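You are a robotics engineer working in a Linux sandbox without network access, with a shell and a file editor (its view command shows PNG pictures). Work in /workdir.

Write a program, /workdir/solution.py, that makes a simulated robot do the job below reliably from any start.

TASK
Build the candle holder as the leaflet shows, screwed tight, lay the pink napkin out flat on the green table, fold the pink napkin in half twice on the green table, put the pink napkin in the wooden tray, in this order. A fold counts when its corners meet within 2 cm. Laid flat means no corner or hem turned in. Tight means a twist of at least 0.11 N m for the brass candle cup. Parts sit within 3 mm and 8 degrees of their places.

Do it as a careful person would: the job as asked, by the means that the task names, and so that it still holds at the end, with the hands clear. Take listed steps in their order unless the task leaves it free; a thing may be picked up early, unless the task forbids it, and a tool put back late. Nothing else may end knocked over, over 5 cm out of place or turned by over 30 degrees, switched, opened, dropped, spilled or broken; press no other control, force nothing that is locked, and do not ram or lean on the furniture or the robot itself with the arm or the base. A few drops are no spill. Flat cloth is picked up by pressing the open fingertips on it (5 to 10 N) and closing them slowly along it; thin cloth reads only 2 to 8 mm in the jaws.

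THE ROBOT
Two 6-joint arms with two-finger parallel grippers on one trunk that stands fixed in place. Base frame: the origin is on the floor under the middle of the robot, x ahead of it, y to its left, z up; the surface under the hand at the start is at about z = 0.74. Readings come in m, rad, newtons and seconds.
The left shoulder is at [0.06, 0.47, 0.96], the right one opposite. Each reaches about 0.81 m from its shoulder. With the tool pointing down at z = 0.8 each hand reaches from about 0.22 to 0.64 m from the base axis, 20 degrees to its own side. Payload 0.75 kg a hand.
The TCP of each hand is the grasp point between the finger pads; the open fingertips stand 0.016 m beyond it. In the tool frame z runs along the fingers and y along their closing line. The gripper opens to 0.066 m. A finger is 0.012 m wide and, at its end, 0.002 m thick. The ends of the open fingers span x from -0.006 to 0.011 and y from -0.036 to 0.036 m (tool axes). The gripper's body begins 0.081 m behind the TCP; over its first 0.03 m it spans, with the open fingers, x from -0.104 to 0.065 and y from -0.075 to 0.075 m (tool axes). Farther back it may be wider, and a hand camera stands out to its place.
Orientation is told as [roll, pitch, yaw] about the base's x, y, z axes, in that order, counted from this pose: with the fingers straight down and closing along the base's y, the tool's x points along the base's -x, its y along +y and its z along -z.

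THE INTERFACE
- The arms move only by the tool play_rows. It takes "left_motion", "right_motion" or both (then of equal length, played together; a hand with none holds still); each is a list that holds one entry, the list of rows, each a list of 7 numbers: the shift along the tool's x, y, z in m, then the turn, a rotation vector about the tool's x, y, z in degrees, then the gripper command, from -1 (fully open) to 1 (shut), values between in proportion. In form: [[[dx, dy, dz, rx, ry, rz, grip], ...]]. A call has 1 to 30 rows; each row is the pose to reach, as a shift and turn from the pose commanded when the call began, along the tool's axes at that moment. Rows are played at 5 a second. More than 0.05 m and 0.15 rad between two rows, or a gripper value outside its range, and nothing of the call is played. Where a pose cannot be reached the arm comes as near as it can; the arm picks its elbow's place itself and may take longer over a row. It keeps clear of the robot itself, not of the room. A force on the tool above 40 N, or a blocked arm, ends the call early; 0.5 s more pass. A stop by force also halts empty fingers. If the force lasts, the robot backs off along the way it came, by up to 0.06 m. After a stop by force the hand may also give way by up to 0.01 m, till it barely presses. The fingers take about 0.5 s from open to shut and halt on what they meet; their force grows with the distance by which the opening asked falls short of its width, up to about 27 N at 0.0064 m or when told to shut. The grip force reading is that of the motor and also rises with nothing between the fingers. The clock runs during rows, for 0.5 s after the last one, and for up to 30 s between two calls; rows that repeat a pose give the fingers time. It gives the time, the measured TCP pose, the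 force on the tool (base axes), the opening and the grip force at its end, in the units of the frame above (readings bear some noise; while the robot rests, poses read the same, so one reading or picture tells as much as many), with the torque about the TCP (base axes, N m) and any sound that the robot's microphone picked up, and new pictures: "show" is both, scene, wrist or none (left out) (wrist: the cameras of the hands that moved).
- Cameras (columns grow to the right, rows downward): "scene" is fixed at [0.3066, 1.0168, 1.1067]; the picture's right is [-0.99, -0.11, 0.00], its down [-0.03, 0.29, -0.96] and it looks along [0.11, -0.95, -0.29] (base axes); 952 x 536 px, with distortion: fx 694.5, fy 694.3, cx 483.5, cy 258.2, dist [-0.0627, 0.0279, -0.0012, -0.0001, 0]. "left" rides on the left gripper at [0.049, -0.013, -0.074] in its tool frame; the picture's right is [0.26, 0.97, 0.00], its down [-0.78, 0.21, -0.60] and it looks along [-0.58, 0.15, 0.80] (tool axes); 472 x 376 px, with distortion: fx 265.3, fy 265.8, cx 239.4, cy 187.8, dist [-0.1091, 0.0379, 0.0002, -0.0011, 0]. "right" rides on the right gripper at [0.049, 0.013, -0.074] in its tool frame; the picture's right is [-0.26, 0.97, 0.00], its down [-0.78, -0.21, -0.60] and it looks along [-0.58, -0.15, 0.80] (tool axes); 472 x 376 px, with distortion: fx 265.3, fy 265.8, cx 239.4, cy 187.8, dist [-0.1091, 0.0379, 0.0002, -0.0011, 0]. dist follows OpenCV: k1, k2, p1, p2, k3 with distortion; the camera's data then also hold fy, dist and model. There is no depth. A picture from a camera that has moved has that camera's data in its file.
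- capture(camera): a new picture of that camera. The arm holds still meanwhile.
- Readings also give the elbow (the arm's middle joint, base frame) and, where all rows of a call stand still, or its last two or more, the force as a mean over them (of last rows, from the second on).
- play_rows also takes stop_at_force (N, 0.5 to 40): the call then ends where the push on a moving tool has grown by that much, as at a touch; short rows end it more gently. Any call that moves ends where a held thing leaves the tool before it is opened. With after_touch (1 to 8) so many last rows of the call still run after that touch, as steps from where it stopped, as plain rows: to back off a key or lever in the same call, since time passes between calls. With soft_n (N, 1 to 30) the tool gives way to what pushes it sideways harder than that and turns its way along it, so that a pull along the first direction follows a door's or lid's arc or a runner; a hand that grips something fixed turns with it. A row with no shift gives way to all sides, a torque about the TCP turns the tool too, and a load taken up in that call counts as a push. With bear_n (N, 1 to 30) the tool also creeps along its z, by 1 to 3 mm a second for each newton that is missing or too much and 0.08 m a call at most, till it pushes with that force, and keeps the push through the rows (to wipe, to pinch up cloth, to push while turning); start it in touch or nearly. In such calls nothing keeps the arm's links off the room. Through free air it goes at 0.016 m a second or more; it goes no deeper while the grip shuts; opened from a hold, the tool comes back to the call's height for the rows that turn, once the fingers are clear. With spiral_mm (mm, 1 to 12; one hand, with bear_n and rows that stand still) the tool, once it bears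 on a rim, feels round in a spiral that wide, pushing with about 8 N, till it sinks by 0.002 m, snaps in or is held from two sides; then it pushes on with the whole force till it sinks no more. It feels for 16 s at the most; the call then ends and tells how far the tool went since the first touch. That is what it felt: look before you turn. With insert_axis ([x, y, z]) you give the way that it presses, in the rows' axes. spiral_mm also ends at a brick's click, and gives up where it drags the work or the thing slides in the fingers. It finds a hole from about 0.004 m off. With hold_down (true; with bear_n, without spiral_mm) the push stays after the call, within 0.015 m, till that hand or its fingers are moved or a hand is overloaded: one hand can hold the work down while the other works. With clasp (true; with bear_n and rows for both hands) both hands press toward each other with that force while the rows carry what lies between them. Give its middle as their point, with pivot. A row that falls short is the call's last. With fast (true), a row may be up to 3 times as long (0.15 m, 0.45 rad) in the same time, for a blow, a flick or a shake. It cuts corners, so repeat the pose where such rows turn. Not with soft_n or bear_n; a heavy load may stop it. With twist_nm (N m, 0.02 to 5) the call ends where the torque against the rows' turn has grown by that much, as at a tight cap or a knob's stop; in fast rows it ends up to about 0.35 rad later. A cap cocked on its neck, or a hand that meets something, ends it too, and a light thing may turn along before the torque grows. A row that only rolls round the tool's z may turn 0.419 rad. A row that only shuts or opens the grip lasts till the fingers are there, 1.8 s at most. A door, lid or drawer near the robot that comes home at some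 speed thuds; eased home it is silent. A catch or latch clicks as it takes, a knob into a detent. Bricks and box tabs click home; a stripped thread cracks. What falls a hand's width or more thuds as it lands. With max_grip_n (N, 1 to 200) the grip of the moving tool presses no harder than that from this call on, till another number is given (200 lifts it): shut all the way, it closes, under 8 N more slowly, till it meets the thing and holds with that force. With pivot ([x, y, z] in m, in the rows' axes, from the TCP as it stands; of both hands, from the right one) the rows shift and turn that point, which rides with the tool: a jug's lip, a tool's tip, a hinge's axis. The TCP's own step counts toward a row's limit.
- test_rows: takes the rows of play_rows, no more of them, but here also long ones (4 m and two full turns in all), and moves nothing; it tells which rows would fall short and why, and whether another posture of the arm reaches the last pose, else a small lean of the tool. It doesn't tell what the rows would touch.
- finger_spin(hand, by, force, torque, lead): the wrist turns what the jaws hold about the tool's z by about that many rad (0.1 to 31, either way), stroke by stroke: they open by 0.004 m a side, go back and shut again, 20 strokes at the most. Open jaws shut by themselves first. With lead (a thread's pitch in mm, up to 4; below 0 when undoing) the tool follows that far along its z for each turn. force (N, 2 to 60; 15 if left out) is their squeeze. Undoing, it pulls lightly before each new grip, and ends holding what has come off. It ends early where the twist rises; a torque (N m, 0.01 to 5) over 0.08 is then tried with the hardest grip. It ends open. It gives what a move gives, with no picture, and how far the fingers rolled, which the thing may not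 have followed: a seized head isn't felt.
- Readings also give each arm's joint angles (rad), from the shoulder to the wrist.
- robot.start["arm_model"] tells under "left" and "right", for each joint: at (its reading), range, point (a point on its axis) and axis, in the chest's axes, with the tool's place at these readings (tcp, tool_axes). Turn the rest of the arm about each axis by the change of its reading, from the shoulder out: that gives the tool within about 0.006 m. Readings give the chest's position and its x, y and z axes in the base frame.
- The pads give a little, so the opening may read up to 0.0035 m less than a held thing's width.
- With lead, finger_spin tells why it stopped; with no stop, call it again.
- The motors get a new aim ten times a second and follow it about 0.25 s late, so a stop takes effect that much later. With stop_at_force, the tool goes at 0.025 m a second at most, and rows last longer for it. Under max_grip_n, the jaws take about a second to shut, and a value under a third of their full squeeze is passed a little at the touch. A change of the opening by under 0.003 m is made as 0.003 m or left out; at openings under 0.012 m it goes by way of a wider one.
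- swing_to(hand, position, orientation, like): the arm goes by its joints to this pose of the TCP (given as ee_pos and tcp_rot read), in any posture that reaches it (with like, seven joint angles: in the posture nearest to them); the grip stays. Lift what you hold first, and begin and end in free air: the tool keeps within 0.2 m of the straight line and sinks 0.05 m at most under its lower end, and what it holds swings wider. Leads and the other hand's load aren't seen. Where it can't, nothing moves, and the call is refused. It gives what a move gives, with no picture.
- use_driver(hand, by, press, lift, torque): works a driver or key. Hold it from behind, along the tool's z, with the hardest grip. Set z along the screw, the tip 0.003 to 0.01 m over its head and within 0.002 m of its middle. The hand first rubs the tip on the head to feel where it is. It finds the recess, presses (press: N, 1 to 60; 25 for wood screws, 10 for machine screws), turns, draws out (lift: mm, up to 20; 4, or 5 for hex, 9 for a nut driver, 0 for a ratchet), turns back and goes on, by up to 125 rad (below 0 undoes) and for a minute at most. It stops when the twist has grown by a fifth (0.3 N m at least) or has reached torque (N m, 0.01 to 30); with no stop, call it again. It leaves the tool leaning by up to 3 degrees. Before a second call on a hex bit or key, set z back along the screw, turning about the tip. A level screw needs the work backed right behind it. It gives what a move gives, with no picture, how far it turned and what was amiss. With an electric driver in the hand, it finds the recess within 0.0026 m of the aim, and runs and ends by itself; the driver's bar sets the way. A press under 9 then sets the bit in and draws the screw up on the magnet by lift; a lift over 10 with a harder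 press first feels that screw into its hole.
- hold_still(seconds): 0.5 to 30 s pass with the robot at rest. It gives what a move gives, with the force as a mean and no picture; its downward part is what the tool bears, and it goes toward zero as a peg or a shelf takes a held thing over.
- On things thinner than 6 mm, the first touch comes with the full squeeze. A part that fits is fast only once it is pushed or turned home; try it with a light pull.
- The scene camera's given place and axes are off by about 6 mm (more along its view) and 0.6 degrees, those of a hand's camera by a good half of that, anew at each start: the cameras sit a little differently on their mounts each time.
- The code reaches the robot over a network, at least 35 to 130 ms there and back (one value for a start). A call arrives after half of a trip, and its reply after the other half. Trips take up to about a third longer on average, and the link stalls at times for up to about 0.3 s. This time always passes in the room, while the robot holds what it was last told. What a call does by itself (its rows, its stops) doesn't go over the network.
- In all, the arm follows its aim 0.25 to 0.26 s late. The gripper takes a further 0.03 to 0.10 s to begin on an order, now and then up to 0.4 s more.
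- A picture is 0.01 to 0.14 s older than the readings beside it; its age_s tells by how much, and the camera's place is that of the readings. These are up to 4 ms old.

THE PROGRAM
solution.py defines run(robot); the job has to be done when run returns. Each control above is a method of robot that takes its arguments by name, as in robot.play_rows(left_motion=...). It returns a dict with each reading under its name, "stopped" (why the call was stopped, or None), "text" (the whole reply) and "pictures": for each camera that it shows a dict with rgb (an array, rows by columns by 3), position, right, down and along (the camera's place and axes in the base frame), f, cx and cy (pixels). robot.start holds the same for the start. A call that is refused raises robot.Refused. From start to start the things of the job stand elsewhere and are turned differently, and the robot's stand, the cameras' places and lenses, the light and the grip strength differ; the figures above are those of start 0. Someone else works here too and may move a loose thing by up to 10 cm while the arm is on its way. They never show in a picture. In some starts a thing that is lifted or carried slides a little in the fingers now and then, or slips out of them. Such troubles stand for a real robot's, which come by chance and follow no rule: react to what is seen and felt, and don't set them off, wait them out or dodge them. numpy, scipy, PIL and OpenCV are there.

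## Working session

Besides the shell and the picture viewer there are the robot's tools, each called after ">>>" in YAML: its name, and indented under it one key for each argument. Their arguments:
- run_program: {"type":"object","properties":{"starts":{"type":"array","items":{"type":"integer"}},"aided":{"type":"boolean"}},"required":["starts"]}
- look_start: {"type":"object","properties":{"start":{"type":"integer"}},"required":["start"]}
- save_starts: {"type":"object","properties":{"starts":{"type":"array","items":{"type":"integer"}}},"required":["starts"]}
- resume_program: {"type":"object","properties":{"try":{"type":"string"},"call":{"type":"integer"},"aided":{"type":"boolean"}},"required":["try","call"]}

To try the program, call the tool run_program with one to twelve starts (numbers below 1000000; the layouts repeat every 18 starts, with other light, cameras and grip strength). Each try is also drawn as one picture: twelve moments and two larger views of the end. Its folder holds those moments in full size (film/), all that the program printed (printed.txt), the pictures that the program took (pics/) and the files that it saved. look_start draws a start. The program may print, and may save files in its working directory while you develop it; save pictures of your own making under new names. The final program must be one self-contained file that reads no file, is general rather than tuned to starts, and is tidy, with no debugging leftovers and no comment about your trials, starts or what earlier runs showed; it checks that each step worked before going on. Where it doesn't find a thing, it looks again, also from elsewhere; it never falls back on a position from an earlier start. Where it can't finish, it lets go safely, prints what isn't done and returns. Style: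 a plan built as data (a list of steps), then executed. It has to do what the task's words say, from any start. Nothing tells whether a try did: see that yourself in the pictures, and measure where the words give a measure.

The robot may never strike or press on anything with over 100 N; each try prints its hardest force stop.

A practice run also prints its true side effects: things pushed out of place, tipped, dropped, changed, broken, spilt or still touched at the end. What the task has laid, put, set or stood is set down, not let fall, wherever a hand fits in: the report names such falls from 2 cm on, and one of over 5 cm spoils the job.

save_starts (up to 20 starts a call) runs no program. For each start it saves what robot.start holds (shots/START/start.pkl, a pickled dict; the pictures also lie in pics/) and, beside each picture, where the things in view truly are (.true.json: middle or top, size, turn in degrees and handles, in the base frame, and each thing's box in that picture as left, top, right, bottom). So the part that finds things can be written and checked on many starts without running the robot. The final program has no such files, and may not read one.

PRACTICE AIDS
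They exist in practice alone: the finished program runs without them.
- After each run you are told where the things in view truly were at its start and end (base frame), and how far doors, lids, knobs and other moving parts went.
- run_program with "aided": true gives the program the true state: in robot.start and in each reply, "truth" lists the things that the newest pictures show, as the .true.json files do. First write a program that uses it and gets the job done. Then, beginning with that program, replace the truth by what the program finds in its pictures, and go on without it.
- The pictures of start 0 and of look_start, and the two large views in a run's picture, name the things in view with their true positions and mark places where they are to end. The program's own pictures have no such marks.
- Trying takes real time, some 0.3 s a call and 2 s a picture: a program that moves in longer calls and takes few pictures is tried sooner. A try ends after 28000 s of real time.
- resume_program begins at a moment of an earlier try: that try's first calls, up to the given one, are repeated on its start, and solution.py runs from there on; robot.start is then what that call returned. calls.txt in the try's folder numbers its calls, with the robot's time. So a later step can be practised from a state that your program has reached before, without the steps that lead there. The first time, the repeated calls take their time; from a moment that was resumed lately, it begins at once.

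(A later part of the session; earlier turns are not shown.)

```bash
cd /workdir; cat src/50_parts_seeing.py src/60_napkin_seeing.py src/80_plan.py
```

```text
# --------------------------------------------------------------------------------------------
# Seeing the parts of the candle holder
# --------------------------------------------------------------------------------------------

def is_red(tint):
    return (tint[..., 0] > 0.68) & (tint[..., 1] > -0.25)


def is_teal(tint):
    return (tint[..., 0] < -0.12) & (tint[..., 1] < 0.15)


def is_brass(tint):
    return (tint[..., 1] < -0.3) & (tint[..., 0] + tint[..., 1] < -0.13)


def is_birch(tint):
    return near_colour(tint, (0.25, -0.2), (0.36, -0.33), 0.08)


@dataclasses.dataclass(eq=False)
class Part:
    """A round part of the holder."""

    name: str
    radius: float
    height: float
    seat: float         # the height of its underside in the finished holder
    width: float        # where it is held
    gap: float          # of the fingers as they go round it
    ledge: float        # the height of what the fingertips then come down on
    hold: float         # and their height as they hold it
    colour: object      # the test for its colour
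    shown: list         # rings (height, inner radius, outer radius) that show this colour
    bare: list          # and rings that do not
    profile: list = ()  # heights and radii, if it can fall over

    @property
    def patch(self):
        """A looser shape that fits the part whether it stands or lies."""
        if not self.profile:
            return self
        return dataclasses.replace(self, shown=[(self.radius, 0.0, 0.7 * self.radius)],
                                   bare=[(self.radius, self.height / 2 + 0.009, self.height / 2 + 0.02)])


FOOT = Part("birch foot", 0.047, 0.059, 0.0, 0.006, 0.03, 0.024, 0.024,
            is_birch, [(0.024, 0.008, 0.044)], [(0.024, 0.046, 0.058)])
COLLAR = Part("leaf collar", 0.056, 0.012, 0.024, 0.018, 0.028, 0.005, 0.005,
              is_teal, [(0.005, 0.0, 0.042)], [(0.005, 0.044, 0.066)])
RING = Part("berry ring", 0.03, 0.012, 0.036, 0.058, OPENING, 0.0, 0.0,
            is_red, [(0.007, 0.015, 0.029)], [(0.012, 0.0, 0.009), (0.006, 0.03, 0.04)])
DISH = Part("drip dish", 0.027, 0.011, 0.048, 0.054, OPENING, 0.0, 0.0,
            is_brass, [(0.001, 0.008, 0.027), (0.011, 0.012, 0.027)], [(0.006, 0.034, 0.044)])
CUP = Part("candle cup", 0.014, 0.03, 0.05, 0.028, 0.044, 0.0, 0.015,
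           is_brass, [(0.001, 0.0, 0.0085), (0.011, 0.0, 0.014), (0.03, 0.008, 0.014)], [(0.016, 0.022, 0.034)],
           [(0.0, 0.008), (0.0099, 0.008), (0.01, 0.014), (0.03, 0.014)])
CANDLE = Part("candle", 0.0105, 0.075, 0.06, 0.021, 0.038, 0.0, 0.032,
              is_red, [(h, 0.0, 0.0105) for h in (0.022, 0.045, 0.067)], [(0.055, 0.014, 0.03)],
              [(0.0, 0.009), (0.0015, 0.0105), (0.067, 0.0105), (0.072, 0.007), (0.075, 0.002)])
PARTS = [FOOT, COLLAR, RING, DISH, CUP, CANDLE]


def silhouette(view, foot, axis, profile):
    """The pixels that a round thing with this profile covers."""
    first = unit(np.cross(axis, [0.6, 0.48, 0.64]))
    angles = np.linspace(0, 2 * math.pi, 20, endpoint=False)[:, None]
    circle = np.cos(angles) * first + np.sin(angles) * np.cross(axis, first)
    pixels = view.project([foot + height * axis + radius * circle for height, radius in profile])
    mask = np.zeros(view.rgb.shape[:2], np.uint8)
    if pixels.min() > -2000:
        for pair in zip(pixels, pixels[1:]):
            cv2.fillConvexPoly(mask, cv2.convexHull(np.round(16 * np.concatenate(pair)).astype(np.int32)), 1, shift=4)
    return mask > 0


def open_to_view(view, covers, others):
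    """The pixels that show no finger, nothing of the covers' colours and none of the other things."""
    hidden = grown(grown(np.any([cover(view.tint) for cover in covers], 0), -2), 4)
    for xy, radius, height in others:
        hidden |= silhouette(view, at(xy), UP, [(0, radius + 0.006), (height + 0.003, radius + 0.006)])
    return view.free & ~hidden


def find_part(views, part, centre, half, step=0.001, base=0.0, covers=(is_pink,), others=()):
    """The place within a square where the part most likely stands, and how well it fits there, up to 1.

    Its underside is taken to be at the height base. Things of the colours in covers may hide some of it.
    Others, each with its place, radius and height, are not to be mistaken for it.
    """
    border = round(0.07 / step)
    offsets = step * np.linalg.norm(np.mgrid[-border:border + 1, -border:border + 1], axis=0)
    count = 2 * (round(half / step) + border) + 1
    xy = np.asarray(centre)[:2] + step * (np.stack(np.mgrid[:count, :count], -1) - count // 2)
    clear = [open_to_view(view, covers, others) for view in views]
    masks = {colour: [np.dstack([colour(view.tint) & free, free]).astype(np.float32) for view, free in zip(views, clear)]
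             for colour in (part.colour, is_table)}

    def share(colour, height, inner, outer, unseen):
        points = np.dstack([xy, np.full((count, count), TABLE_Z + base + height)])
        both = sum(view.sample(mask, points) for view, mask in zip(views, masks[colour]))
        ring = np.clip(np.minimum(offsets - inner + (inner == 0), outer - offsets) / step + 0.5, 0, 1)
        coloured, seen = cv2.filter2D(both, -1, ring / ring.sum())[border:-border, border:-border].transpose(2, 0, 1)
        return np.clip(np.maximum(coloured + 0.03 * unseen, 0) / (seen + 0.03), 0, 1)

    fit = (np.prod([share(part.colour, *ring, 0) for ring in part.shown], 0) ** (1 / len(part.shown))
           * np.prod([1 - share(part.colour, *ring, 1) ** 1.5 for ring in part.bare], 0))
    if half > 0.05:
        fit *= np.minimum(4 * share(is_table, -base, 0.05, 0.07, 0), 1)
    best = np.unravel_index(cv2.GaussianBlur(fit, (0, 0), 1).argmax(), fit.shape)
    return xy[border:, border:][best], float(fit[best])


def find_stance(view, part, near, others):
    """How a part that can fall over stands or lies near a place: its middle's place, its axis, and the fit."""
    clear = open_to_view(view, (is_pink,), others) & silhouette(view, at(near), UP, [(0, 0.06), (part.height, 0.06)])
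    coloured = grown(part.colour(view.tint) & clear, 12) & (np.linalg.norm(view.tint[..., :2], axis=-1) > 0.14)
    coloured = grown(grown(coloured & clear, 3), -3)

    def pose(guess, lying):
        axis = np.r_[toward(guess[2] / part.height * 2), 0] if lying else UP
        return (at(guess, part.radius) - axis * part.height / 2 if lying else at(guess)), axis

    def overlap(guess, lying):
        drawn = silhouette(view, *pose(guess, lying), part.profile) & clear
        return np.count_nonzero(drawn & coloured) / max(np.count_nonzero(drawn | coloured), 1)

    def refined(guess, lying):
        fit, ways = overlap(guess, lying), np.r_[np.eye(3)[:2 + lying], -np.eye(3)[:2 + lying]]
        for step in (0.012, 0.006, 0.003, 0.0015, 0.0007, 0.0003):
            while (best := max((overlap(guess + step * way, lying), k) for k, way in enumerate(ways)))[0] > fit:
                fit, guess = best[0], guess + step * ways[best[1]]
        return guess[:2], pose(guess, lying)[1], fit

    stances = [refined(np.r_[near, angle * part.height / 2], True) for angle in np.arange(8) * math.pi / 4]
    return max(stances + [refined(np.r_[near, 0], False)], key=lambda stance: stance[2])


def find_leaflet(spots):
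    """A box round the leaflet's board, from the spots that lie in one sloping plane; or None."""
    spots = spots[(np.abs(spots - [0.72, 0.22, 0.89]) < [0.25, 0.45, 0.135]).all(1)]
    if len(spots) < 20:
        return None
    a, b, c = spots[np.random.default_rng(0).integers(len(spots), size=(3, 400))]
    normals = unit(np.cross(b - a, c - a))
    on = (np.abs(spots @ normals.T - dot(normals, a)) < 0.005) & (np.abs(normals[:, 0]) > 0.6)
    board = spots[on[:, on.sum(0).argmax()]]
    if len(board) < 20:
        return None
    normal = np.linalg.svd(board - board.mean(0), full_matrices=False)[2][2]
    level = unit(np.cross(UP, normal))
    axes = np.stack([level, np.cross(normal, level), normal], 1)
    low, high = (board @ axes).min(0), (board @ axes).max(0)
    return Box(axes @ (low + high) / 2, axes, np.maximum((high - low) / 2 + [0.015, 0.06, 0], [0.21, 0.16, 0]))


TRAY = 0.235            # its sides, outside
TRAY_RIM = 0.028        # heights of its rim and its floor
TRAY_FLOOR = 0.005


def is_wood(tint):
    return near_colour(tint, (0.3, -0.12), (0.52, -0.28), 0.1) & (tint[..., 2] < -0.3)


def find_tray(views, centre):
    """The tray's centre and heading, if all of it shows near a place; else None."""
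    top = Map(views, centre, 0.32, TRAY_RIM, 0.002)
    wood = grown(grown(grown(top.anywhere(is_wood) & ~top.anywhere(is_table), 2), -10), 8)
    if wood.any():
        centre, angle, sizes = fit_rectangle(top.outline(wood))
        if np.abs(sizes - TRAY).max() < 0.025:
            return centre, angle
    return None


class Room:
    """What stands where on the table."""

    def __init__(self, views, spots):
        self.map = Map(views, (0.5, 0.05), 0.6, step=0.004)
        self.leaflet = find_leaflet(spots)
        self.tray = find_tray(views, (0.5, -0.32))
        self.edge = cv2.convexHull(self.map.outline(grown(grown(self.map.anywhere(is_table), -3), 3)).astype(np.float32))
        self.places, self.built = {}, []
        for part in PARTS:
            self.places[part] = find_part(views, part, (0.48, 0.25), 0.36, 0.003, others=self.others(part))[0]
        bare = self.map.anywhere(is_table)
        for part, xy in self.places.items():
            bare |= np.linalg.norm(self.map.xy - xy, axis=-1) < part.radius + 0.012
        self.space = cv2.distanceTransform(grown(grown(bare, 2), -2).astype(np.uint8), cv2.DIST_L2, 5) * self.map.step

    def things(self, but=None):
        """The place, radius and height of each loose part and of the holder as far as it is built."""
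        things = [(self.places[part], part.radius, part.height) for part in PARTS if part not in self.built + [but]]
        if but not in self.built:
            things += [(self.places[FOOT], part.radius, part.seat + part.height) for part in self.built]
        return things

    def others(self, part):
        """The place, radius and height of the things that a part could be mistaken for."""
        alike = [other for other in self.places if other.colour is part.colour and other is not part]
        return [(self.places[FOOT], other.radius, other.seat + other.height) if other in self.built
                else (self.places[other], other.radius, other.height) for other in alike]

    def boxes(self, but=None):
        """Boxes round all that the hands must keep off."""
        boxes = [slab(xy, 0, (0.9 * radius, 0.9 * radius), height) for xy, radius, height in self.things(but)]
        if self.tray:
            boxes.append(slab(*self.tray, (TRAY / 2, TRAY / 2), TRAY_RIM))
        return boxes + [self.leaflet] * (self.leaflet is not None)

    def clearance(self, centre, angle, half):
        """The room round a rectangle on the table, up to the nearest thing and up to the table's edge."""
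        corners = centre + np.array([(1, 1), (1, -1), (-1, 1), (-1, -1)]) * half @ turn(UP * angle)[:2, :2].T
        return (min(slab(centre, angle, half, 0.02).gap(box) for box in self.boxes()),
                min(cv2.pointPolygonTest(self.edge, tuple(corner), True) for corner in corners))

    def free_spots(self, arm, part, radius, liking):
        """The spots in easy reach, with this much room round them, that a function of places likes best."""
        xy = self.map.xy[::3, ::3][self.space[::3, ::3] > radius + 0.012]
        far = np.linalg.norm(xy - arm.shoulder[:2], axis=1)
        room = np.where((far > 0.27) & (far < 0.53) & (xy[:, 0] > 0.29), 0.03, 0)
        for place, own, _ in self.things(part):
            room = np.minimum(room, np.linalg.norm(xy - place, axis=1) - own - radius)
        if self.leaflet:
            above = np.c_[xy, np.full(len(xy), TABLE_Z + 0.16)]
            room = np.minimum(room, Box(above, np.eye(3), (0.115, 0.115, 0.04)).gap(self.leaflet))
        order = np.argsort(np.maximum(far - 0.46, 0) - liking(xy) - 3 * room)
        if not (room > 0.008).any():
            raise Failed("there is no room for the " + part.name)
        return xy[order[room[order] > 0.008][:60]]


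# --------------------------------------------------------------------------------------------
# Seeing the napkin
# --------------------------------------------------------------------------------------------

SIDE = 0.32             # of the napkin
CHECK = 0.04            # the spacing of its white lines


class Corner:
    """A corner of the napkin's outline, with the directions of its two sides: the second lies left of the first."""

    def __init__(self, xy, first, second, index):
        self.xy, self.first, self.second, self.index = xy, first, second, index
        self.score = 0.0


class Napkin:
    """The napkin as it lies, from views of the hands' cameras."""

    def __init__(self, views, centre, half=0.3):
        self.map = top = Map(views, centre, half)
        pink = grown(grown(top.anywhere(is_pink), -2), 9)
        mask = grown(grown(pink & top.anywhere(is_cloth), 3), -3) & ~top.anywhere(is_table)
        mask = grown(grown(mask, -2), 2)
        if mask.sum() < 3000:
            raise Again("the napkin is not in view")
        self.rim = top.outline(mask)
        self.mask = np.zeros(mask.shape, np.uint8)
        cv2.fillPoly(self.mask, [np.round((self.rim - top.origin)[:, ::-1] / top.step).astype(np.int32)], 1)
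        self.area = self.mask.sum() * top.step ** 2
        self.centre = top.xy[self.mask > 0].mean(0)
        self.whole = top.read(grown(top.known, -3), self.rim).mean() > 0.99
        self.corners = self.find_corners()
        self.quad = self.find_quad()
        self.middle, self.angle, self.sizes = fit_rectangle(self.rim)

    def bend(self, steps):
        """How far the rim turns to the left at each of its places, over this many steps to either side."""
        ahead, behind = np.roll(self.rim, -steps, 0) - self.rim, self.rim - np.roll(self.rim, steps, 0)
        return wrap(np.arctan2(ahead[:, 1], ahead[:, 0]) - np.arctan2(behind[:, 1], behind[:, 0]))

    def find_quad(self):
        """The four places on the rim that span most: near left, near right, far right and far left."""
        quad = self.rim[(self.rim @ [[-1, -1, 1, 1], [1, -1, -1, 1]]).argmax(0)]
        for k in list(range(4)) * 3:
            quad[k] = self.rim[(self.rim @ across(quad[k - 1] - quad[k - 3])).argmax()]
        return np.roll(quad, -int((quad @ [-1, 1]).argmax()), 0)

    def hems(self, way):
        """Pairs of steps along the rim that may be the ends of a hem facing this way, the likeliest first."""
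        count = len(self.rim)
        worth = 0.5 * np.clip(self.bend(28), 0, 1.5)
        for corner in self.corners:
            worth[corner.index] += 0.1 + corner.score
        ends = np.union1d(np.arange(0, count, 14), [corner.index for corner in self.corners]).astype(int)
        first, last = (grid.ravel() for grid in np.meshgrid(ends, ends))
        length, chord = (last - first) % count * self.map.step, self.rim[last] - self.rim[first]
        facing = unit(chord) @ across(way)
        score = worth[first] + worth[last] + 2 * facing - 0.5 * ((length - 0.3) / 0.07) ** 2
        order = np.argsort(-score)
        order = order[((length > 0.18) & (length < 0.42) & (facing > 0.3))[order]]
        return list(zip(first[order], first[order] + (last - first)[order] % count))

    def spot(self, step):
        """A place just inside the rim at this step along it, and the rim's direction there."""
        before, here, after = self.rim[(step + np.array([-18, 0, 18])) % len(self.rim)]
        return here + 0.01 * across(unit(after - before)), unit(after - before)

    @property
    def sides(self):
        return np.linalg.norm(self.quad - np.roll(self.quad, 1, 0), axis=1)

    @property
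    def diagonals(self):
        return np.linalg.norm(self.quad[:2] - self.quad[2:], axis=1)

    def is_flat(self):
        """A corner or hem that is turned in would shorten a side or a diagonal."""
        return self.area > 0.95 * SIDE ** 2 and self.sides.min() > SIDE - 0.024 and self.diagonals.min() > 1.414 * SIDE - 0.02

    def is_folded(self, *sizes):
        """Whether it fills a rectangle of these sizes, with no layer standing out by as much as 2 cm."""
        spare = np.sort(self.sizes) - sorted(sizes)
        return np.abs(spare).max() < 0.02 and self.area > 0.86 * self.sizes.prod()

    def find_corners(self):
        """The sharp turns of the outline, scored by how much they look like a true corner lying flat."""
        rim, bend, corners = self.rim, self.bend(18), []
        peak = bend >= np.max([np.roll(bend, k) for k in range(-12, 13)], 0)
        for index in np.flatnonzero(peak & (bend > 0.7)):
            lines = []
            for way in (1, -1):
                points = rim[(index + way * np.arange(5, 34)) % len(rim)]
                direction = np.linalg.svd(points - points.mean(0), full_matrices=False)[2][0]
                lines.append((points.mean(0), direction * np.sign(direction @ (points[-1] - points[0]))))
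            (a, first), (b, second) = lines
            xy = rim[index]
            if across(first) @ second > 0.6:
                xy = a + first * np.linalg.solve(np.c_[first, -second], b - a)[0]
            corner = Corner(xy if norm(xy - rim[index]) < 0.01 else rim[index], first, second, index)
            corner.score = self.likeness(corner) * math.exp(-(first @ second / 0.4) ** 2)
            corners.append(corner)
        return sorted(corners, key=lambda corner: -corner.score)

    def likeness(self, corner):
        """How well the white lines near a corner run along both of its sides, as they do at a hem."""
        steps = np.arange(0.002, 0.056, 0.002)
        u, v = np.meshgrid(steps, steps, indexing="ij")
        places = corner.xy + u[..., None] * corner.first + v[..., None] * corner.second
        best = 0.0
        for tint, seen in zip(self.map.tints, self.map.seen):
            if self.map.read(seen, places).mean() < 0.97:
                continue
            white = -np.clip(self.map.read(tint[..., 0], places), 0.15, 0.55)
            lines = [np.exp(-(((steps - shift + CHECK / 2) % CHECK - CHECK / 2) / 0.0035) ** 2)
                     for shift in np.arange(-0.002, 0.008, 0.002)]
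            for a in lines:
                for b in lines:
                    best = max(best, np.corrcoef(np.maximum.outer(a, b).ravel(), white.ravel())[0, 1])
        return best
# --------------------------------------------------------------------------------------------
# The plan
# --------------------------------------------------------------------------------------------

@dataclasses.dataclass(eq=False)
class Step:
    """One step of the job. Its action checks its own result and raises if that is amiss."""

    name: str
    action: object
    recover: object         # what is done before another try
    undone: str = None      # the step to go back to when the work so far no longer holds
    tries: int = 8


def make_plan(builder, folder):
    build, relook, flat = builder.recover, folder.look, "lay the napkin out flat"
    return [Step("pull the napkin off the parts", folder.uncover, relook),
            Step("set the foot where there is room", builder.set_foot, build),
            Step("find the stud", builder.look_at_holder, build),
            Step("put the leaf collar on the stud", functools.partial(builder.thread, COLLAR), build),
            Step("put the berry ring on the stud", functools.partial(builder.thread, RING), build),
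            Step("put the drip dish on the stud", functools.partial(builder.thread, DISH), build),
            Step("screw the candle cup tight", builder.screw_cup, build),
            Step("move the holder out of the way", builder.clear_holder, build),
            Step("stand the candle in its cup", builder.stand_candle, build),
            Step("find room for the napkin", folder.choose_site, relook),
            Step(flat, folder.lay_flat, None),
            Step("fold the napkin in half", folder.fold_once, relook, flat),
            Step("fold the napkin in half again", folder.fold_again, relook, flat),
            Step("find the tray", folder.find_tray, None),
            Step("put the napkin in the tray", folder.put_in_tray, relook, flat)]


def execute(plan):
    """Do the steps in their order, trying again after a mishap. Returns the steps that are not done."""
    names, mishaps, index, mend = [step.name for step in plan], dict.fromkeys(plan, 0), 0, None
    while index < len(plan):
        step = plan[index]
        say("W STEP", step.name)
        try:
            if mend:
                mend()
            step.action()
            index, mend = index + 1, None
        except Failed as trouble:
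            say("W AGAIN", trouble)
            print(f"{step.name}: {trouble}")
            mishaps[step] += 1
            if not isinstance(trouble, Again) or mishaps[step] == step.tries:
                break
            if isinstance(trouble, Undone):
                index, mend = names.index(step.undone), None
            else:
                mend = step.recover
    return names[index:]
```

```bash
cd /workdir; cat src/55_holder.py
```

```text
# --------------------------------------------------------------------------------------------
# Building the candle holder
# --------------------------------------------------------------------------------------------

class Builder:
    """The left hand's work on the candle holder."""

    def __init__(self, body, room):
        self.body, self.room, self.arm = body, room, body.left
        self.held = None        # the part in the fingers
        self.middle = None      # the middle of its underside, in tool axes
        self.axis = None        # and its axis
        self.level = 0.0        # how much higher than it is the holder's place feels to the hand

    def go(self, *path, **options):
        return self.body.go(self.arm, *path, **options)

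    def over(self, xy, height, rot):
        """The pose near this orientation that has the fingertips at this height over a place."""
        return self.arm.reaching(at(xy, height), rot) or (at(xy, height) - TIP * rot[:, 2], rot)

    def fly(self, pose, **options):
        """Take the empty hand over everything on the table to a pose."""
        height = max(height for _, _, height in self.room.things()) + 0.035
        here = self.arm.pose
        if norm(pose[0][:2] - here[0][:2]) > 0.02 or norm(turn_of(pose[1] @ here[1].T)) > 0.3:
            if self.arm.tip[2] < TABLE_Z + height - 0.01:
                self.go(self.over(self.arm.tip, height, here[1]))
            self.body.travel({self.arm: raised(pose, max(0, TABLE_Z + height + TIP - pose[0][2]))}, **options)
        self.go(pose, **options)

    def crowding(self, part, pos, rot):
        """For poses with the fingers round a part: how hemmed in the hand is; infinite where it cannot go."""
        arm = self.arm
        outward = 0.015 * unit((pos - arm.shoulder) * [1, 1, 0])
        hand = [hand_box((pos, rot)), Box(pos + rot @ [0.003, 0, 0], rot, (0.012, part.gap / 2 + 0.008, TIP)),
                Box(pos + rot @ [0, 0, -0.05], rot, (0.03, part.gap / 2 + 0.022, 0.034))]
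        open_to_it = arm.reaches(pos, rot) & arm.reaches(pos + outward + 0.04 * UP, rot) & (hand[0].gap(TABLE) > 0)
        cost = np.where(open_to_it, 0.1 * arm.wrist(pos, rot)[:, 5] ** 2, np.inf)
        for box in self.room.boxes(part):
            cost += 400 * np.maximum(0.012 - np.min([own.gap(box) for own in hand], 0), 0)
        return cost

    def grasp_pose(self, part, xy, view=None):
        """The most upright pose that has the fingertips down round a standing part, clear of its neighbours."""
        yaws, leans = np.meshgrid(np.radians(np.arange(-90, 91, 10)), np.arange(-10, 17) * 0.05)
        rot = np.array([attitude(self.arm.bearing(xy) + yaw, lean) for yaw, lean in zip(yaws.flat, leans.flat)])
        pos = at(xy, part.ledge + 0.005) - (TIP - 0.005) * rot[:, :, 2]
        cost = self.crowding(part, pos, rot) + 6 * np.abs(leans).ravel()
        if view and part.ledge == 0:
            tips = [at(xy) + rot @ [x, y * part.gap / 2, 0] for x in (-0.008, 0, 0.012) for y in (-1.1, -0.9, 0.9, 1.1)]
            cost += 3 * view.sample(is_cloth(view.tint).astype(np.float32), np.array(tips)).mean(0)
        return cheapest(cost, pos, rot, "the " + part.name + " is out of reach")

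    def search(self, part):
        """Look for a part over the whole left half of the table."""
        views = []
        for x, y, yaw in ((0.28, 0.40, -0.3), (0.42, 0.42, -1.0), (0.42, 0.25, -0.2), (0.30, 0.18, -0.6), (0.36, 0.05, 0.2)):
            self.fly(self.over((x, y), 0.22, attitude(yaw)), grip=-1)
            views.append(self.body.view(self.arm))
        xy, fit = find_part(views, part.patch, (0.48, 0.22), 0.38, 0.003, others=self.room.others(part))
        say("W search", part.name, xy, fit)
        if fit < 0.3:
            raise Again("the " + part.name + " is not to be seen")
        self.room.places[part] = xy

    def sight(self, part):
        """Hover over a part until it is seen standing right under the hand. Returns the pose to take it in."""
        view, others = None, self.room.others(part)
        for _ in range(8):
            xy = self.room.places[part]
            rot = self.grasp_pose(part, xy, view)[1]
            self.fly(self.over(xy, 0.11, rot), grip=-1)
            view = self.body.view(self.arm)
            found, fit = find_part([view], part.patch, xy, 0.015, others=others)
            if fit < 0.5:
                found, fit = find_part([view], part.patch, xy, 0.12, 0.002, others=others)
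            axis = UP
            if fit > 0.35 and part.profile:
                found, axis, fit = find_stance(view, part, found, others)
            say("W sight", part.name, found, axis[2], round(fit, 2), true_of(self.body, part) - np.r_[found, 0])
            if fit < 0.35:
                self.search(part)
                continue
            self.room.places[part] = found
            pose = self.grasp_pose(part, found, view)
            if norm(found - xy) < 0.012 and axis[2] == 0:
                self.stand_up(part, found, axis)
            elif norm(found - xy) < 0.012 and norm(turn_of(pose[1] @ rot.T)) < 0.4:
                return pose
        raise Again("the " + part.name + " is not where it was seen")

    def sink(self, pose, heights):
        """Come down to a pose by these heights over it, mending the hand's drift at each."""
        for height in heights:
            self.body.follow({self.arm: [between(self.arm.pose, raised(pose, height), 0.6), raised(pose, height)]})
        for _ in range(3):
            if norm((pose[0] - self.arm.pos)[:2]) > 0.0009:
                self.body.follow({self.arm: [raised(pose, heights[-1])]})

    def shut(self, part):
        """Shut the fingers on a part. Tells whether it is in them; if not, they open again."""
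        arm = self.arm
        self.body.still([arm], [grip_for(width) for width in np.linspace(arm.width, part.width - 0.003, 4)[1:]] + [1])
        say("W grip", part.name, arm.width, arm.force)
        if not -0.005 < arm.width - part.width < 0.003:
            self.body.still([arm], [grip_for(part.gap)])
            return False
        self.held = part
        return True

    def close_on(self, part, pose, above, hold, foot, axis):
        """From above a pose, feel for its ledge with the fingertips, rise by hold and grip the part."""
        arm, body = self.arm, self.body
        body.still([arm], [grip_for(part.gap)])
        self.sink(pose, [above - 0.005])
        self.go(raised(pose, 0.003), speed=0.05)
        body.follow({arm: [raised(pose, -0.001)] * 2}, press=2.0)
        level = arm.pos[2] - pose[0][2]
        say("W touch", part.name, arm.pos - pose[0], arm.force)
        if level > 0.007:
            self.go(raised(pose, above))
            raise Again("a finger came down on something beside the " + part.name)
        body.follow({arm: [raised(pose, level + hold * share) for share in (0, 0.4, 0.8, 1, 1, 1)]})
        if hold > 0.005:
            body.settle({arm: raised(pose, level + hold)}, within=0.0015, tries=2)
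        self.note_hold(foot + level * UP, axis)
        if not self.shut(part):
            raise Again("the " + part.name + " is not in the fingers")

    def note_hold(self, foot, axis):
        """Note how a part with this underside and axis sits between the fingers."""
        self.axis = unit(self.arm.rot.T @ axis * [1, 0, 1])
        self.middle = self.arm.rot.T @ (foot - self.arm.pos) * [1, 0, 1]

    def take(self, part):
        """Find a part and grip it where it stands."""
        pose, seen = self.sight(part), self.room.places[part]
        above = part.height - part.ledge + 0.012
        self.go(raised(pose, above), grip=-1)
        view = self.body.view(self.arm)
        xy, fit = find_stance(view, part, seen, self.room.others(part))[::2] if part.profile else find_part([view], part, seen, 0.012)
        say("W near", part.name, xy, round(fit, 2), xy - seen, true_of(self.body, part) - np.r_[xy, 0])
        if fit < 0.3 or norm(xy - seen) > 0.008:
            raise Again("the " + part.name + " has moved")
        self.close_on(part, (pose[0] + np.r_[xy - seen, 0], pose[1]), above, part.hold - part.ledge, at(xy), UP)

    def stand_up(self, part, xy, axis):
        """Grip a part that has fallen over aslant from its top end, and set it down upright.

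        Where the wrist cannot lean that way, grip it from above and only lay it crosswise to the arm.
        """
        arm = self.arm
        ways = [(way, lean) for way in (1, -1) for lean in (0, 0.65, 0.7, 0.75, 0.8, 0.85, 0.9, 0.95)]
        rot = np.array([attitude(heading(-way * axis), way * lean) for way, lean in ways])
        grasp = at(xy, part.radius) + axis * (part.hold + 0.005 - part.height / 2)
        lowest = np.minimum(0.008 * rot[:, 2, :1], -0.002 * rot[:, 2, :1])
        pos = grasp - rot[:, :, 2] * (TIP + (part.radius + lowest) / rot[:, 2, 2:])
        cost = self.crowding(part, pos, rot) + [4 * abs(lean - 0.8 - 0.1 * way) for way, lean in ways]
        pose = cheapest(cost, pos, rot, "the " + part.name + " lies out of reach")
        self.fly(raised(pose, 0.045), grip=-1)
        seen, pointing, fit = find_stance(self.body.view(arm), part, xy, self.room.others(part))
        say("W lying", part.name, seen, pointing, fit, seen - xy, pose[1][:, 2])
        if norm(seen - xy) > 0.01 or pointing @ axis < 0.9:
            raise Again("the " + part.name + " does not lie as it seemed to")
        self.close_on(part, (pose[0] + np.r_[seen - xy, 0], pose[1]), 0.045, 0.0005, at(seen, part.radius) - axis * part.height / 2, axis)
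        if pose[1][2, 2] < -0.99:
            spot = self.spots_near(part)[0]
            crosswise = arm.pos[2] * UP + np.r_[spot, 0], attitude(arm.bearing(spot) + math.copysign(math.pi / 2, arm.q[5]))
            height = max(height for _, _, height in self.room.things(part)) + 0.015
            self.carry(raised(arm.pose, height), raised(crosswise, height), crosswise, speed=0.1)
            self.room.places[part] = spot
            self.let_go()
        else:
            self.put_aside()

    def held_at(self):
        return self.arm.pos + self.arm.rot @ self.middle

    def see_held(self):
        """Where the held part seems to sit in the fingers, in tool axes."""
        thought = self.held_at()
        xy, fit = find_part([self.body.view(self.arm)], self.held, thought, 0.012, 0.0004, thought[2] - TABLE_Z)
        say("W hand", self.held.name, self.arm.rot.T @ np.r_[xy - thought[:2], 0], round(fit, 2))
        if fit < 0.3:
            raise Again("the " + self.held.name + " sits askew in the fingers")
        return self.middle + self.arm.rot.T @ np.r_[xy - thought[:2], 0] * [1, 0, 1]

    def holding(self, xy, base, yaw):
        """The pose that has the held part upright, with its underside at this height over a place."""
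        rot = attitude(yaw)
        swing = np.cross(rot @ self.axis, UP)
        rot = turn(unit(swing) * math.asin(norm(swing))) @ rot
        return at(xy, base) - rot @ self.middle, rot

    def check_held(self):
        if self.arm.width < self.held.width - 0.005:
            part, self.held = self.held, None
            self.room.places[FOOT if part in self.room.built else part] = self.held_at()[:2]
            raise Again("the " + part.name + " has slipped out")

    def carry(self, *path, **options):
        """Move with the held part, and make sure that it is still there."""
        for _ in range(3):
            stopped = self.go(*path, **options)
            self.check_held()
            if not stopped:
                return
            path = path[-1:]
        raise Again("the arm is held up")

    def bring(self, xy, base, yaw):
        """Carry the held part over whatever is in the way, to a height over a place."""
        arm, part, start = self.arm, self.held, self.held_at()
        radius = COLLAR.radius if part in self.room.built else max(part.radius, 0.045)
        line = np.linspace(start[:2], xy, 30)
        height = max([0.012] + [height + 0.012 for place, own, height in self.room.things(part)
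                                if np.linalg.norm(line - place, axis=1).min() < own + radius])
        path = [self.holding(start, height, yaw_of(arm.rot)), self.holding(xy, height, yaw)]
        if (arm.rot @ self.axis)[2] > 0.9 and arm.follows(*path):
            self.carry(path[0], speed=0.08)
            self.carry(path[1], self.holding(xy, base, yaw), speed=0.15)
            return
        height = max(height for _, _, height in self.room.things()) + 0.04
        self.carry(raised(arm.pose, height), speed=0.1)
        self.body.travel({arm: self.holding(xy, height, yaw)}, speed=0.15)
        self.check_held()
        self.carry(self.holding(xy, height, yaw), self.holding(xy, base, yaw), speed=0.1)

    def let_go(self):
        """Open the fingers a little and lift them off the part."""
        arm, part = self.arm, self.held
        self.body.follow({arm: [arm.pose] * 2})
        self.body.still([arm], [grip_for(width) for width in np.linspace(part.width, part.gap, 3)])
        self.held = None
        self.go(raised(arm.pose, part.height - part.hold + 0.015), speed=0.08)

    def put(self, spots):
        """Set the held part down at one of these spots, the earlier the better. Returns the table's felt height."""
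        arm, part = self.arm, self.held
        yaws = np.radians(np.arange(-180, 180, 20))
        poses = [self.holding(xy, 0, arm.bearing(xy) + yaw) for xy in spots for yaw in yaws]
        pos, rot = map(np.array, zip(*poses))
        cost = self.crowding(part, pos, rot) + 0.03 * np.repeat(np.arange(len(spots)), len(yaws))
        pos, rot = cheapest(cost + 0.1 * np.abs(arm.wrist(pos, rot)[:, 5] - arm.q[5]), pos, rot, "no free spot is in reach")
        xy, yaw = (pos + rot @ self.middle)[:2], yaw_of(rot)
        self.bring(xy, 0.012, yaw)
        self.carry(self.holding(xy, 0.002, yaw), speed=0.03)
        self.body.follow({arm: [self.holding(xy, -0.002, yaw)] * 2}, press=2.0)
        place = self.held_at()
        say("W put", part.name, place, arm.force, rot[:, 2])
        self.room.places[FOOT if part in self.room.built else part] = place[:2]
        self.let_go()
        return place[2] - TABLE_Z

    def spots_near(self, part):
        here, radius = self.held_at()[:2], COLLAR.radius if part in self.room.built else max(part.radius, 0.045)
        return self.room.free_spots(self.arm, part, radius, lambda xy: -np.linalg.norm(xy - here, axis=1))

    def put_aside(self):
        self.put(self.spots_near(self.held))

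    def sites(self, part):
        """Spots for the holder: as far from the napkin's side of the table as there is room."""
        here = self.room.places[FOOT]
        return self.room.free_spots(self.arm, part, COLLAR.radius, lambda xy: xy[:, 1] - 0.25 * np.linalg.norm(xy - here, axis=1))

    def set_foot(self):
        self.take(FOOT)
        self.level = self.put(self.sites(FOOT))
        self.room.built.append(FOOT)

    def find_stud(self, part):
        """Find the stud by a part on it, from opposite sides so that the errors of the views cancel."""
        arm, base = self.arm, part.seat + self.level
        for _ in range(3):
            xy, views = self.room.places[FOOT], []
            self.fly(self.over(xy, max(0.105, base + part.height + 0.02), attitude(arm.bearing(xy) + math.pi / 2)), grip=-1)
            for swing in (0, math.pi):
                if swing:
                    self.body.roll(arm, swing)
                views.append(self.body.view(arm))
            (a, fit_a), (b, fit_b) = (find_part([view], part, xy, 0.02, 0.0005, base) for view in views)
            say("W stack", part.name, (a + b) / 2, a - b, round(min(fit_a, fit_b), 2), true_of(self.body, part) - np.r_[(a + b) / 2, 0])
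            if min(fit_a, fit_b) > 0.5 and norm(a - b) < 0.008 and norm(a + b - 2 * xy) < 0.025:
                self.room.places[FOOT] = (a + b) / 2
                return True
            xy, fit = find_part(views, part, xy, 0.13, 0.002, base)
            if fit < 0.4 or part not in self.room.built:
                return False
            self.room.places[FOOT] = xy
        return False

    def look_at_holder(self):
        """Find the holder anew, by the uppermost of its broad parts."""
        if not self.find_stud([part for part in self.room.built if not part.profile][-1]):
            raise Again("the holder is not to be seen")

    def holder_is_below(self):
        """Whether the holder shows past the held part."""
        part, covers = (COLLAR, (is_red, is_brass)) if COLLAR in self.room.built else (FOOT, (is_teal,))
        xy, fit = find_part([self.body.view(self.arm)], part, self.room.places[FOOT], 0.01, 0.002, part.seat + self.level, covers)
        say("W check", xy - self.room.places[FOOT], round(fit, 2))
        return fit > 0.25

    def over_stud(self, part):
        return norm(self.room.places[part] - self.room.places[FOOT]) < 0.01

    def enter(self, part, rim):
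        """Take a part to the holder and start it over the stud's top or into the cup's mouth, at the height rim."""
        arm, body = self.arm, self.body
        self.take(part)
        if self.axis[2] > -0.999:
            self.put_aside()
            self.take(part)
        seen = self.see_held()
        if part is not CANDLE:      # too little of it shows between the fingers
            self.middle = seen
        xy, start, rim = self.room.places[FOOT], self.held_at()[:2], rim + self.level
        yaw = arm.bearing(xy)
        self.bring(xy + min(0.11, norm(start - xy)) * unit(start - xy), rim + 0.02, yaw)
        if norm(self.see_held() - seen) > 0.003:
            raise Again("the " + part.name + " has shifted in the fingers")
        self.carry(self.holding(xy, rim + 0.02, yaw), speed=0.12)
        if not self.holder_is_below():
            raise Again("the holder has moved")
        pose = self.holding(xy, rim, yaw)
        self.sink(pose, [0.012, 0.007, 0.004])
        self.check_held()
        body.view(arm)
        say("W above", "true off", true_of(body, part) - true_of(body, FOOT) - np.r_[self.held_at()[:2] - xy, self.held_at()[2] - TABLE_Z - self.level], "believed", self.held_at() - at(xy, rim))
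        self.carry(raised(pose, -0.006), speed=0.02, rest=1)
        say("W tried", self.held_at() - at(xy, rim), arm.force)
        if self.held_at()[2] > TABLE_Z + rim - 0.003:
            body.still([arm], [1] * 5, bear_n=5, spiral_mm=4)
            say("W spiral", self.held_at() - at(xy, rim), arm.force)
        off = self.held_at() - at(xy, rim)
        if off[2] > -0.003 or norm(off[:2]) > 0.009 or (part is CUP and off[2] < -0.011):
            self.carry(raised(pose, 0.025), speed=0.05)
            raise Again("the " + part.name + " does not go on")

    def seat(self, part, rim):
        """Put a part on the holder, lower it until it rests, and see that it sits there."""
        if not self.over_stud(part):
            self.enter(part, rim)
            xy, yaw = self.held_at()[:2], yaw_of(self.arm.rot)
            self.carry(self.holding(xy, part.seat + self.level + 0.002, yaw), speed=0.04)
            self.body.follow({self.arm: [self.holding(xy, part.seat + self.level - 0.001, yaw)] * 2}, press=2.0)
            level = self.held_at()[2] - TABLE_Z - part.seat
            say("W seat", part.name, round(level - self.level, 4), round(level, 4), self.arm.force)
            if level - self.level > 0.006:
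                self.carry(self.holding(xy, rim + self.level + 0.025, yaw), speed=0.04)
                raise Again("the " + part.name + " does not come to rest in its place")
            self.room.places[FOOT] = self.room.places[part] = self.held_at()[:2]
            self.level = level
            self.let_go()
        if not self.find_stud(part):
            self.search(part)
            raise Again("the " + part.name + " is not in its place")
        self.room.built.append(part)

    def thread(self, part):
        self.seat(part, FOOT.height)

    def stand_candle(self):
        self.seat(CANDLE, CUP.seat + CUP.height)

    def bear_down(self, force):
        self.body.follow({self.arm: [self.arm.pose] * 2}, press=force)

    def grip_cup(self, xy):
        """With open fingers round the cup on its stud, take hold of it well above the dish."""
        pose = at(xy, self.level + CUP.seat + 0.002 + CUP.hold + TIP), attitude(yaw_of(self.arm.rot))
        self.body.settle({self.arm: pose}, tries=2)
        if not self.shut(CUP):
            self.search(CUP)
            raise Again("the candle cup has left the stud")

    def screw_cup(self):
        """Screw the cup down, bearing on it so that the foot does not turn along, until the twist is high."""
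        arm, body, turned, slipped = self.arm, self.body, 0.0, 0
        if self.over_stud(CUP):
            xy = self.room.places[FOOT]
            self.fly(self.over(xy, 0.105, attitude(arm.bearing(xy))), grip=grip_for(CUP.gap))
            self.grip_cup(xy)
            turned = 8.0
        else:
            self.enter(CUP, FOOT.height)
        for _ in range(18):
            if arm.q[5] < -1.7:
                self.held, xy = None, arm.pos[:2]
                self.room.places[FOOT] = self.room.places[CUP] = xy
                self.bear_down(0)
                body.still([arm], [grip_for(CUP.width + 0.01)] * 2)
                body.roll(arm, arm.q[5] - 2.6)
                self.grip_cup(xy)
            self.bear_down(6 if turned < 17 else 9)
            before = arm.q[5]
            stopped = body.roll(arm, min(2.2, arm.q[5] + 2.1), 0.12, twist_nm=0.08)
            turned += before - arm.q[5]
            body.view(arm)
            say("W turn", round(turned, 2), arm.torque[2], arm.force[2], round(arm.tip[2] - TABLE_Z, 4), true_of(body, CUP), [body.robot.truth[n]["yaw"] for n in ("birch foot", "brass candle cup")])
            if stopped and turned > 8:
                self.bear_down(10)
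                stopped = body.roll(arm, 0.45, 0.03, twist_nm=0.16)
                body.view(arm)
                say("W tight", bool(stopped), arm.torque[2], arm.force[2], [body.robot.truth[n]["yaw"] for n in ("birch foot", "brass candle cup")])
                slipped += turned > 17
                if (stopped or slipped == 3) and abs(arm.width - CUP.width) < 0.005:
                    break
        else:
            self.let_go()
            raise Failed("the candle cup does not get tight")
        self.bear_down(0)
        self.room.places[FOOT] = arm.pos[:2]
        self.room.built.append(CUP)
        self.note_hold(at(arm.pos, self.level), UP)

    def clear_holder(self):
        """Move the holder by its cup if that leaves more room for the napkin, and let go of it."""
        if self.held:
            sites = self.sites(CUP)
            if sites[0][1] > self.room.places[FOOT][1] + 0.03:
                self.level = self.put(sites)
            else:
                self.let_go()
        self.look_at_holder()

    def recover(self):
        """After a mishap, set down what is held and make sure where the holder stands."""
        if self.held:
            self.put_aside()
        if self.room.built and not any(self.over_stud(part) for part in PARTS if part not in self.room.built):
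            self.look_at_holder()
```

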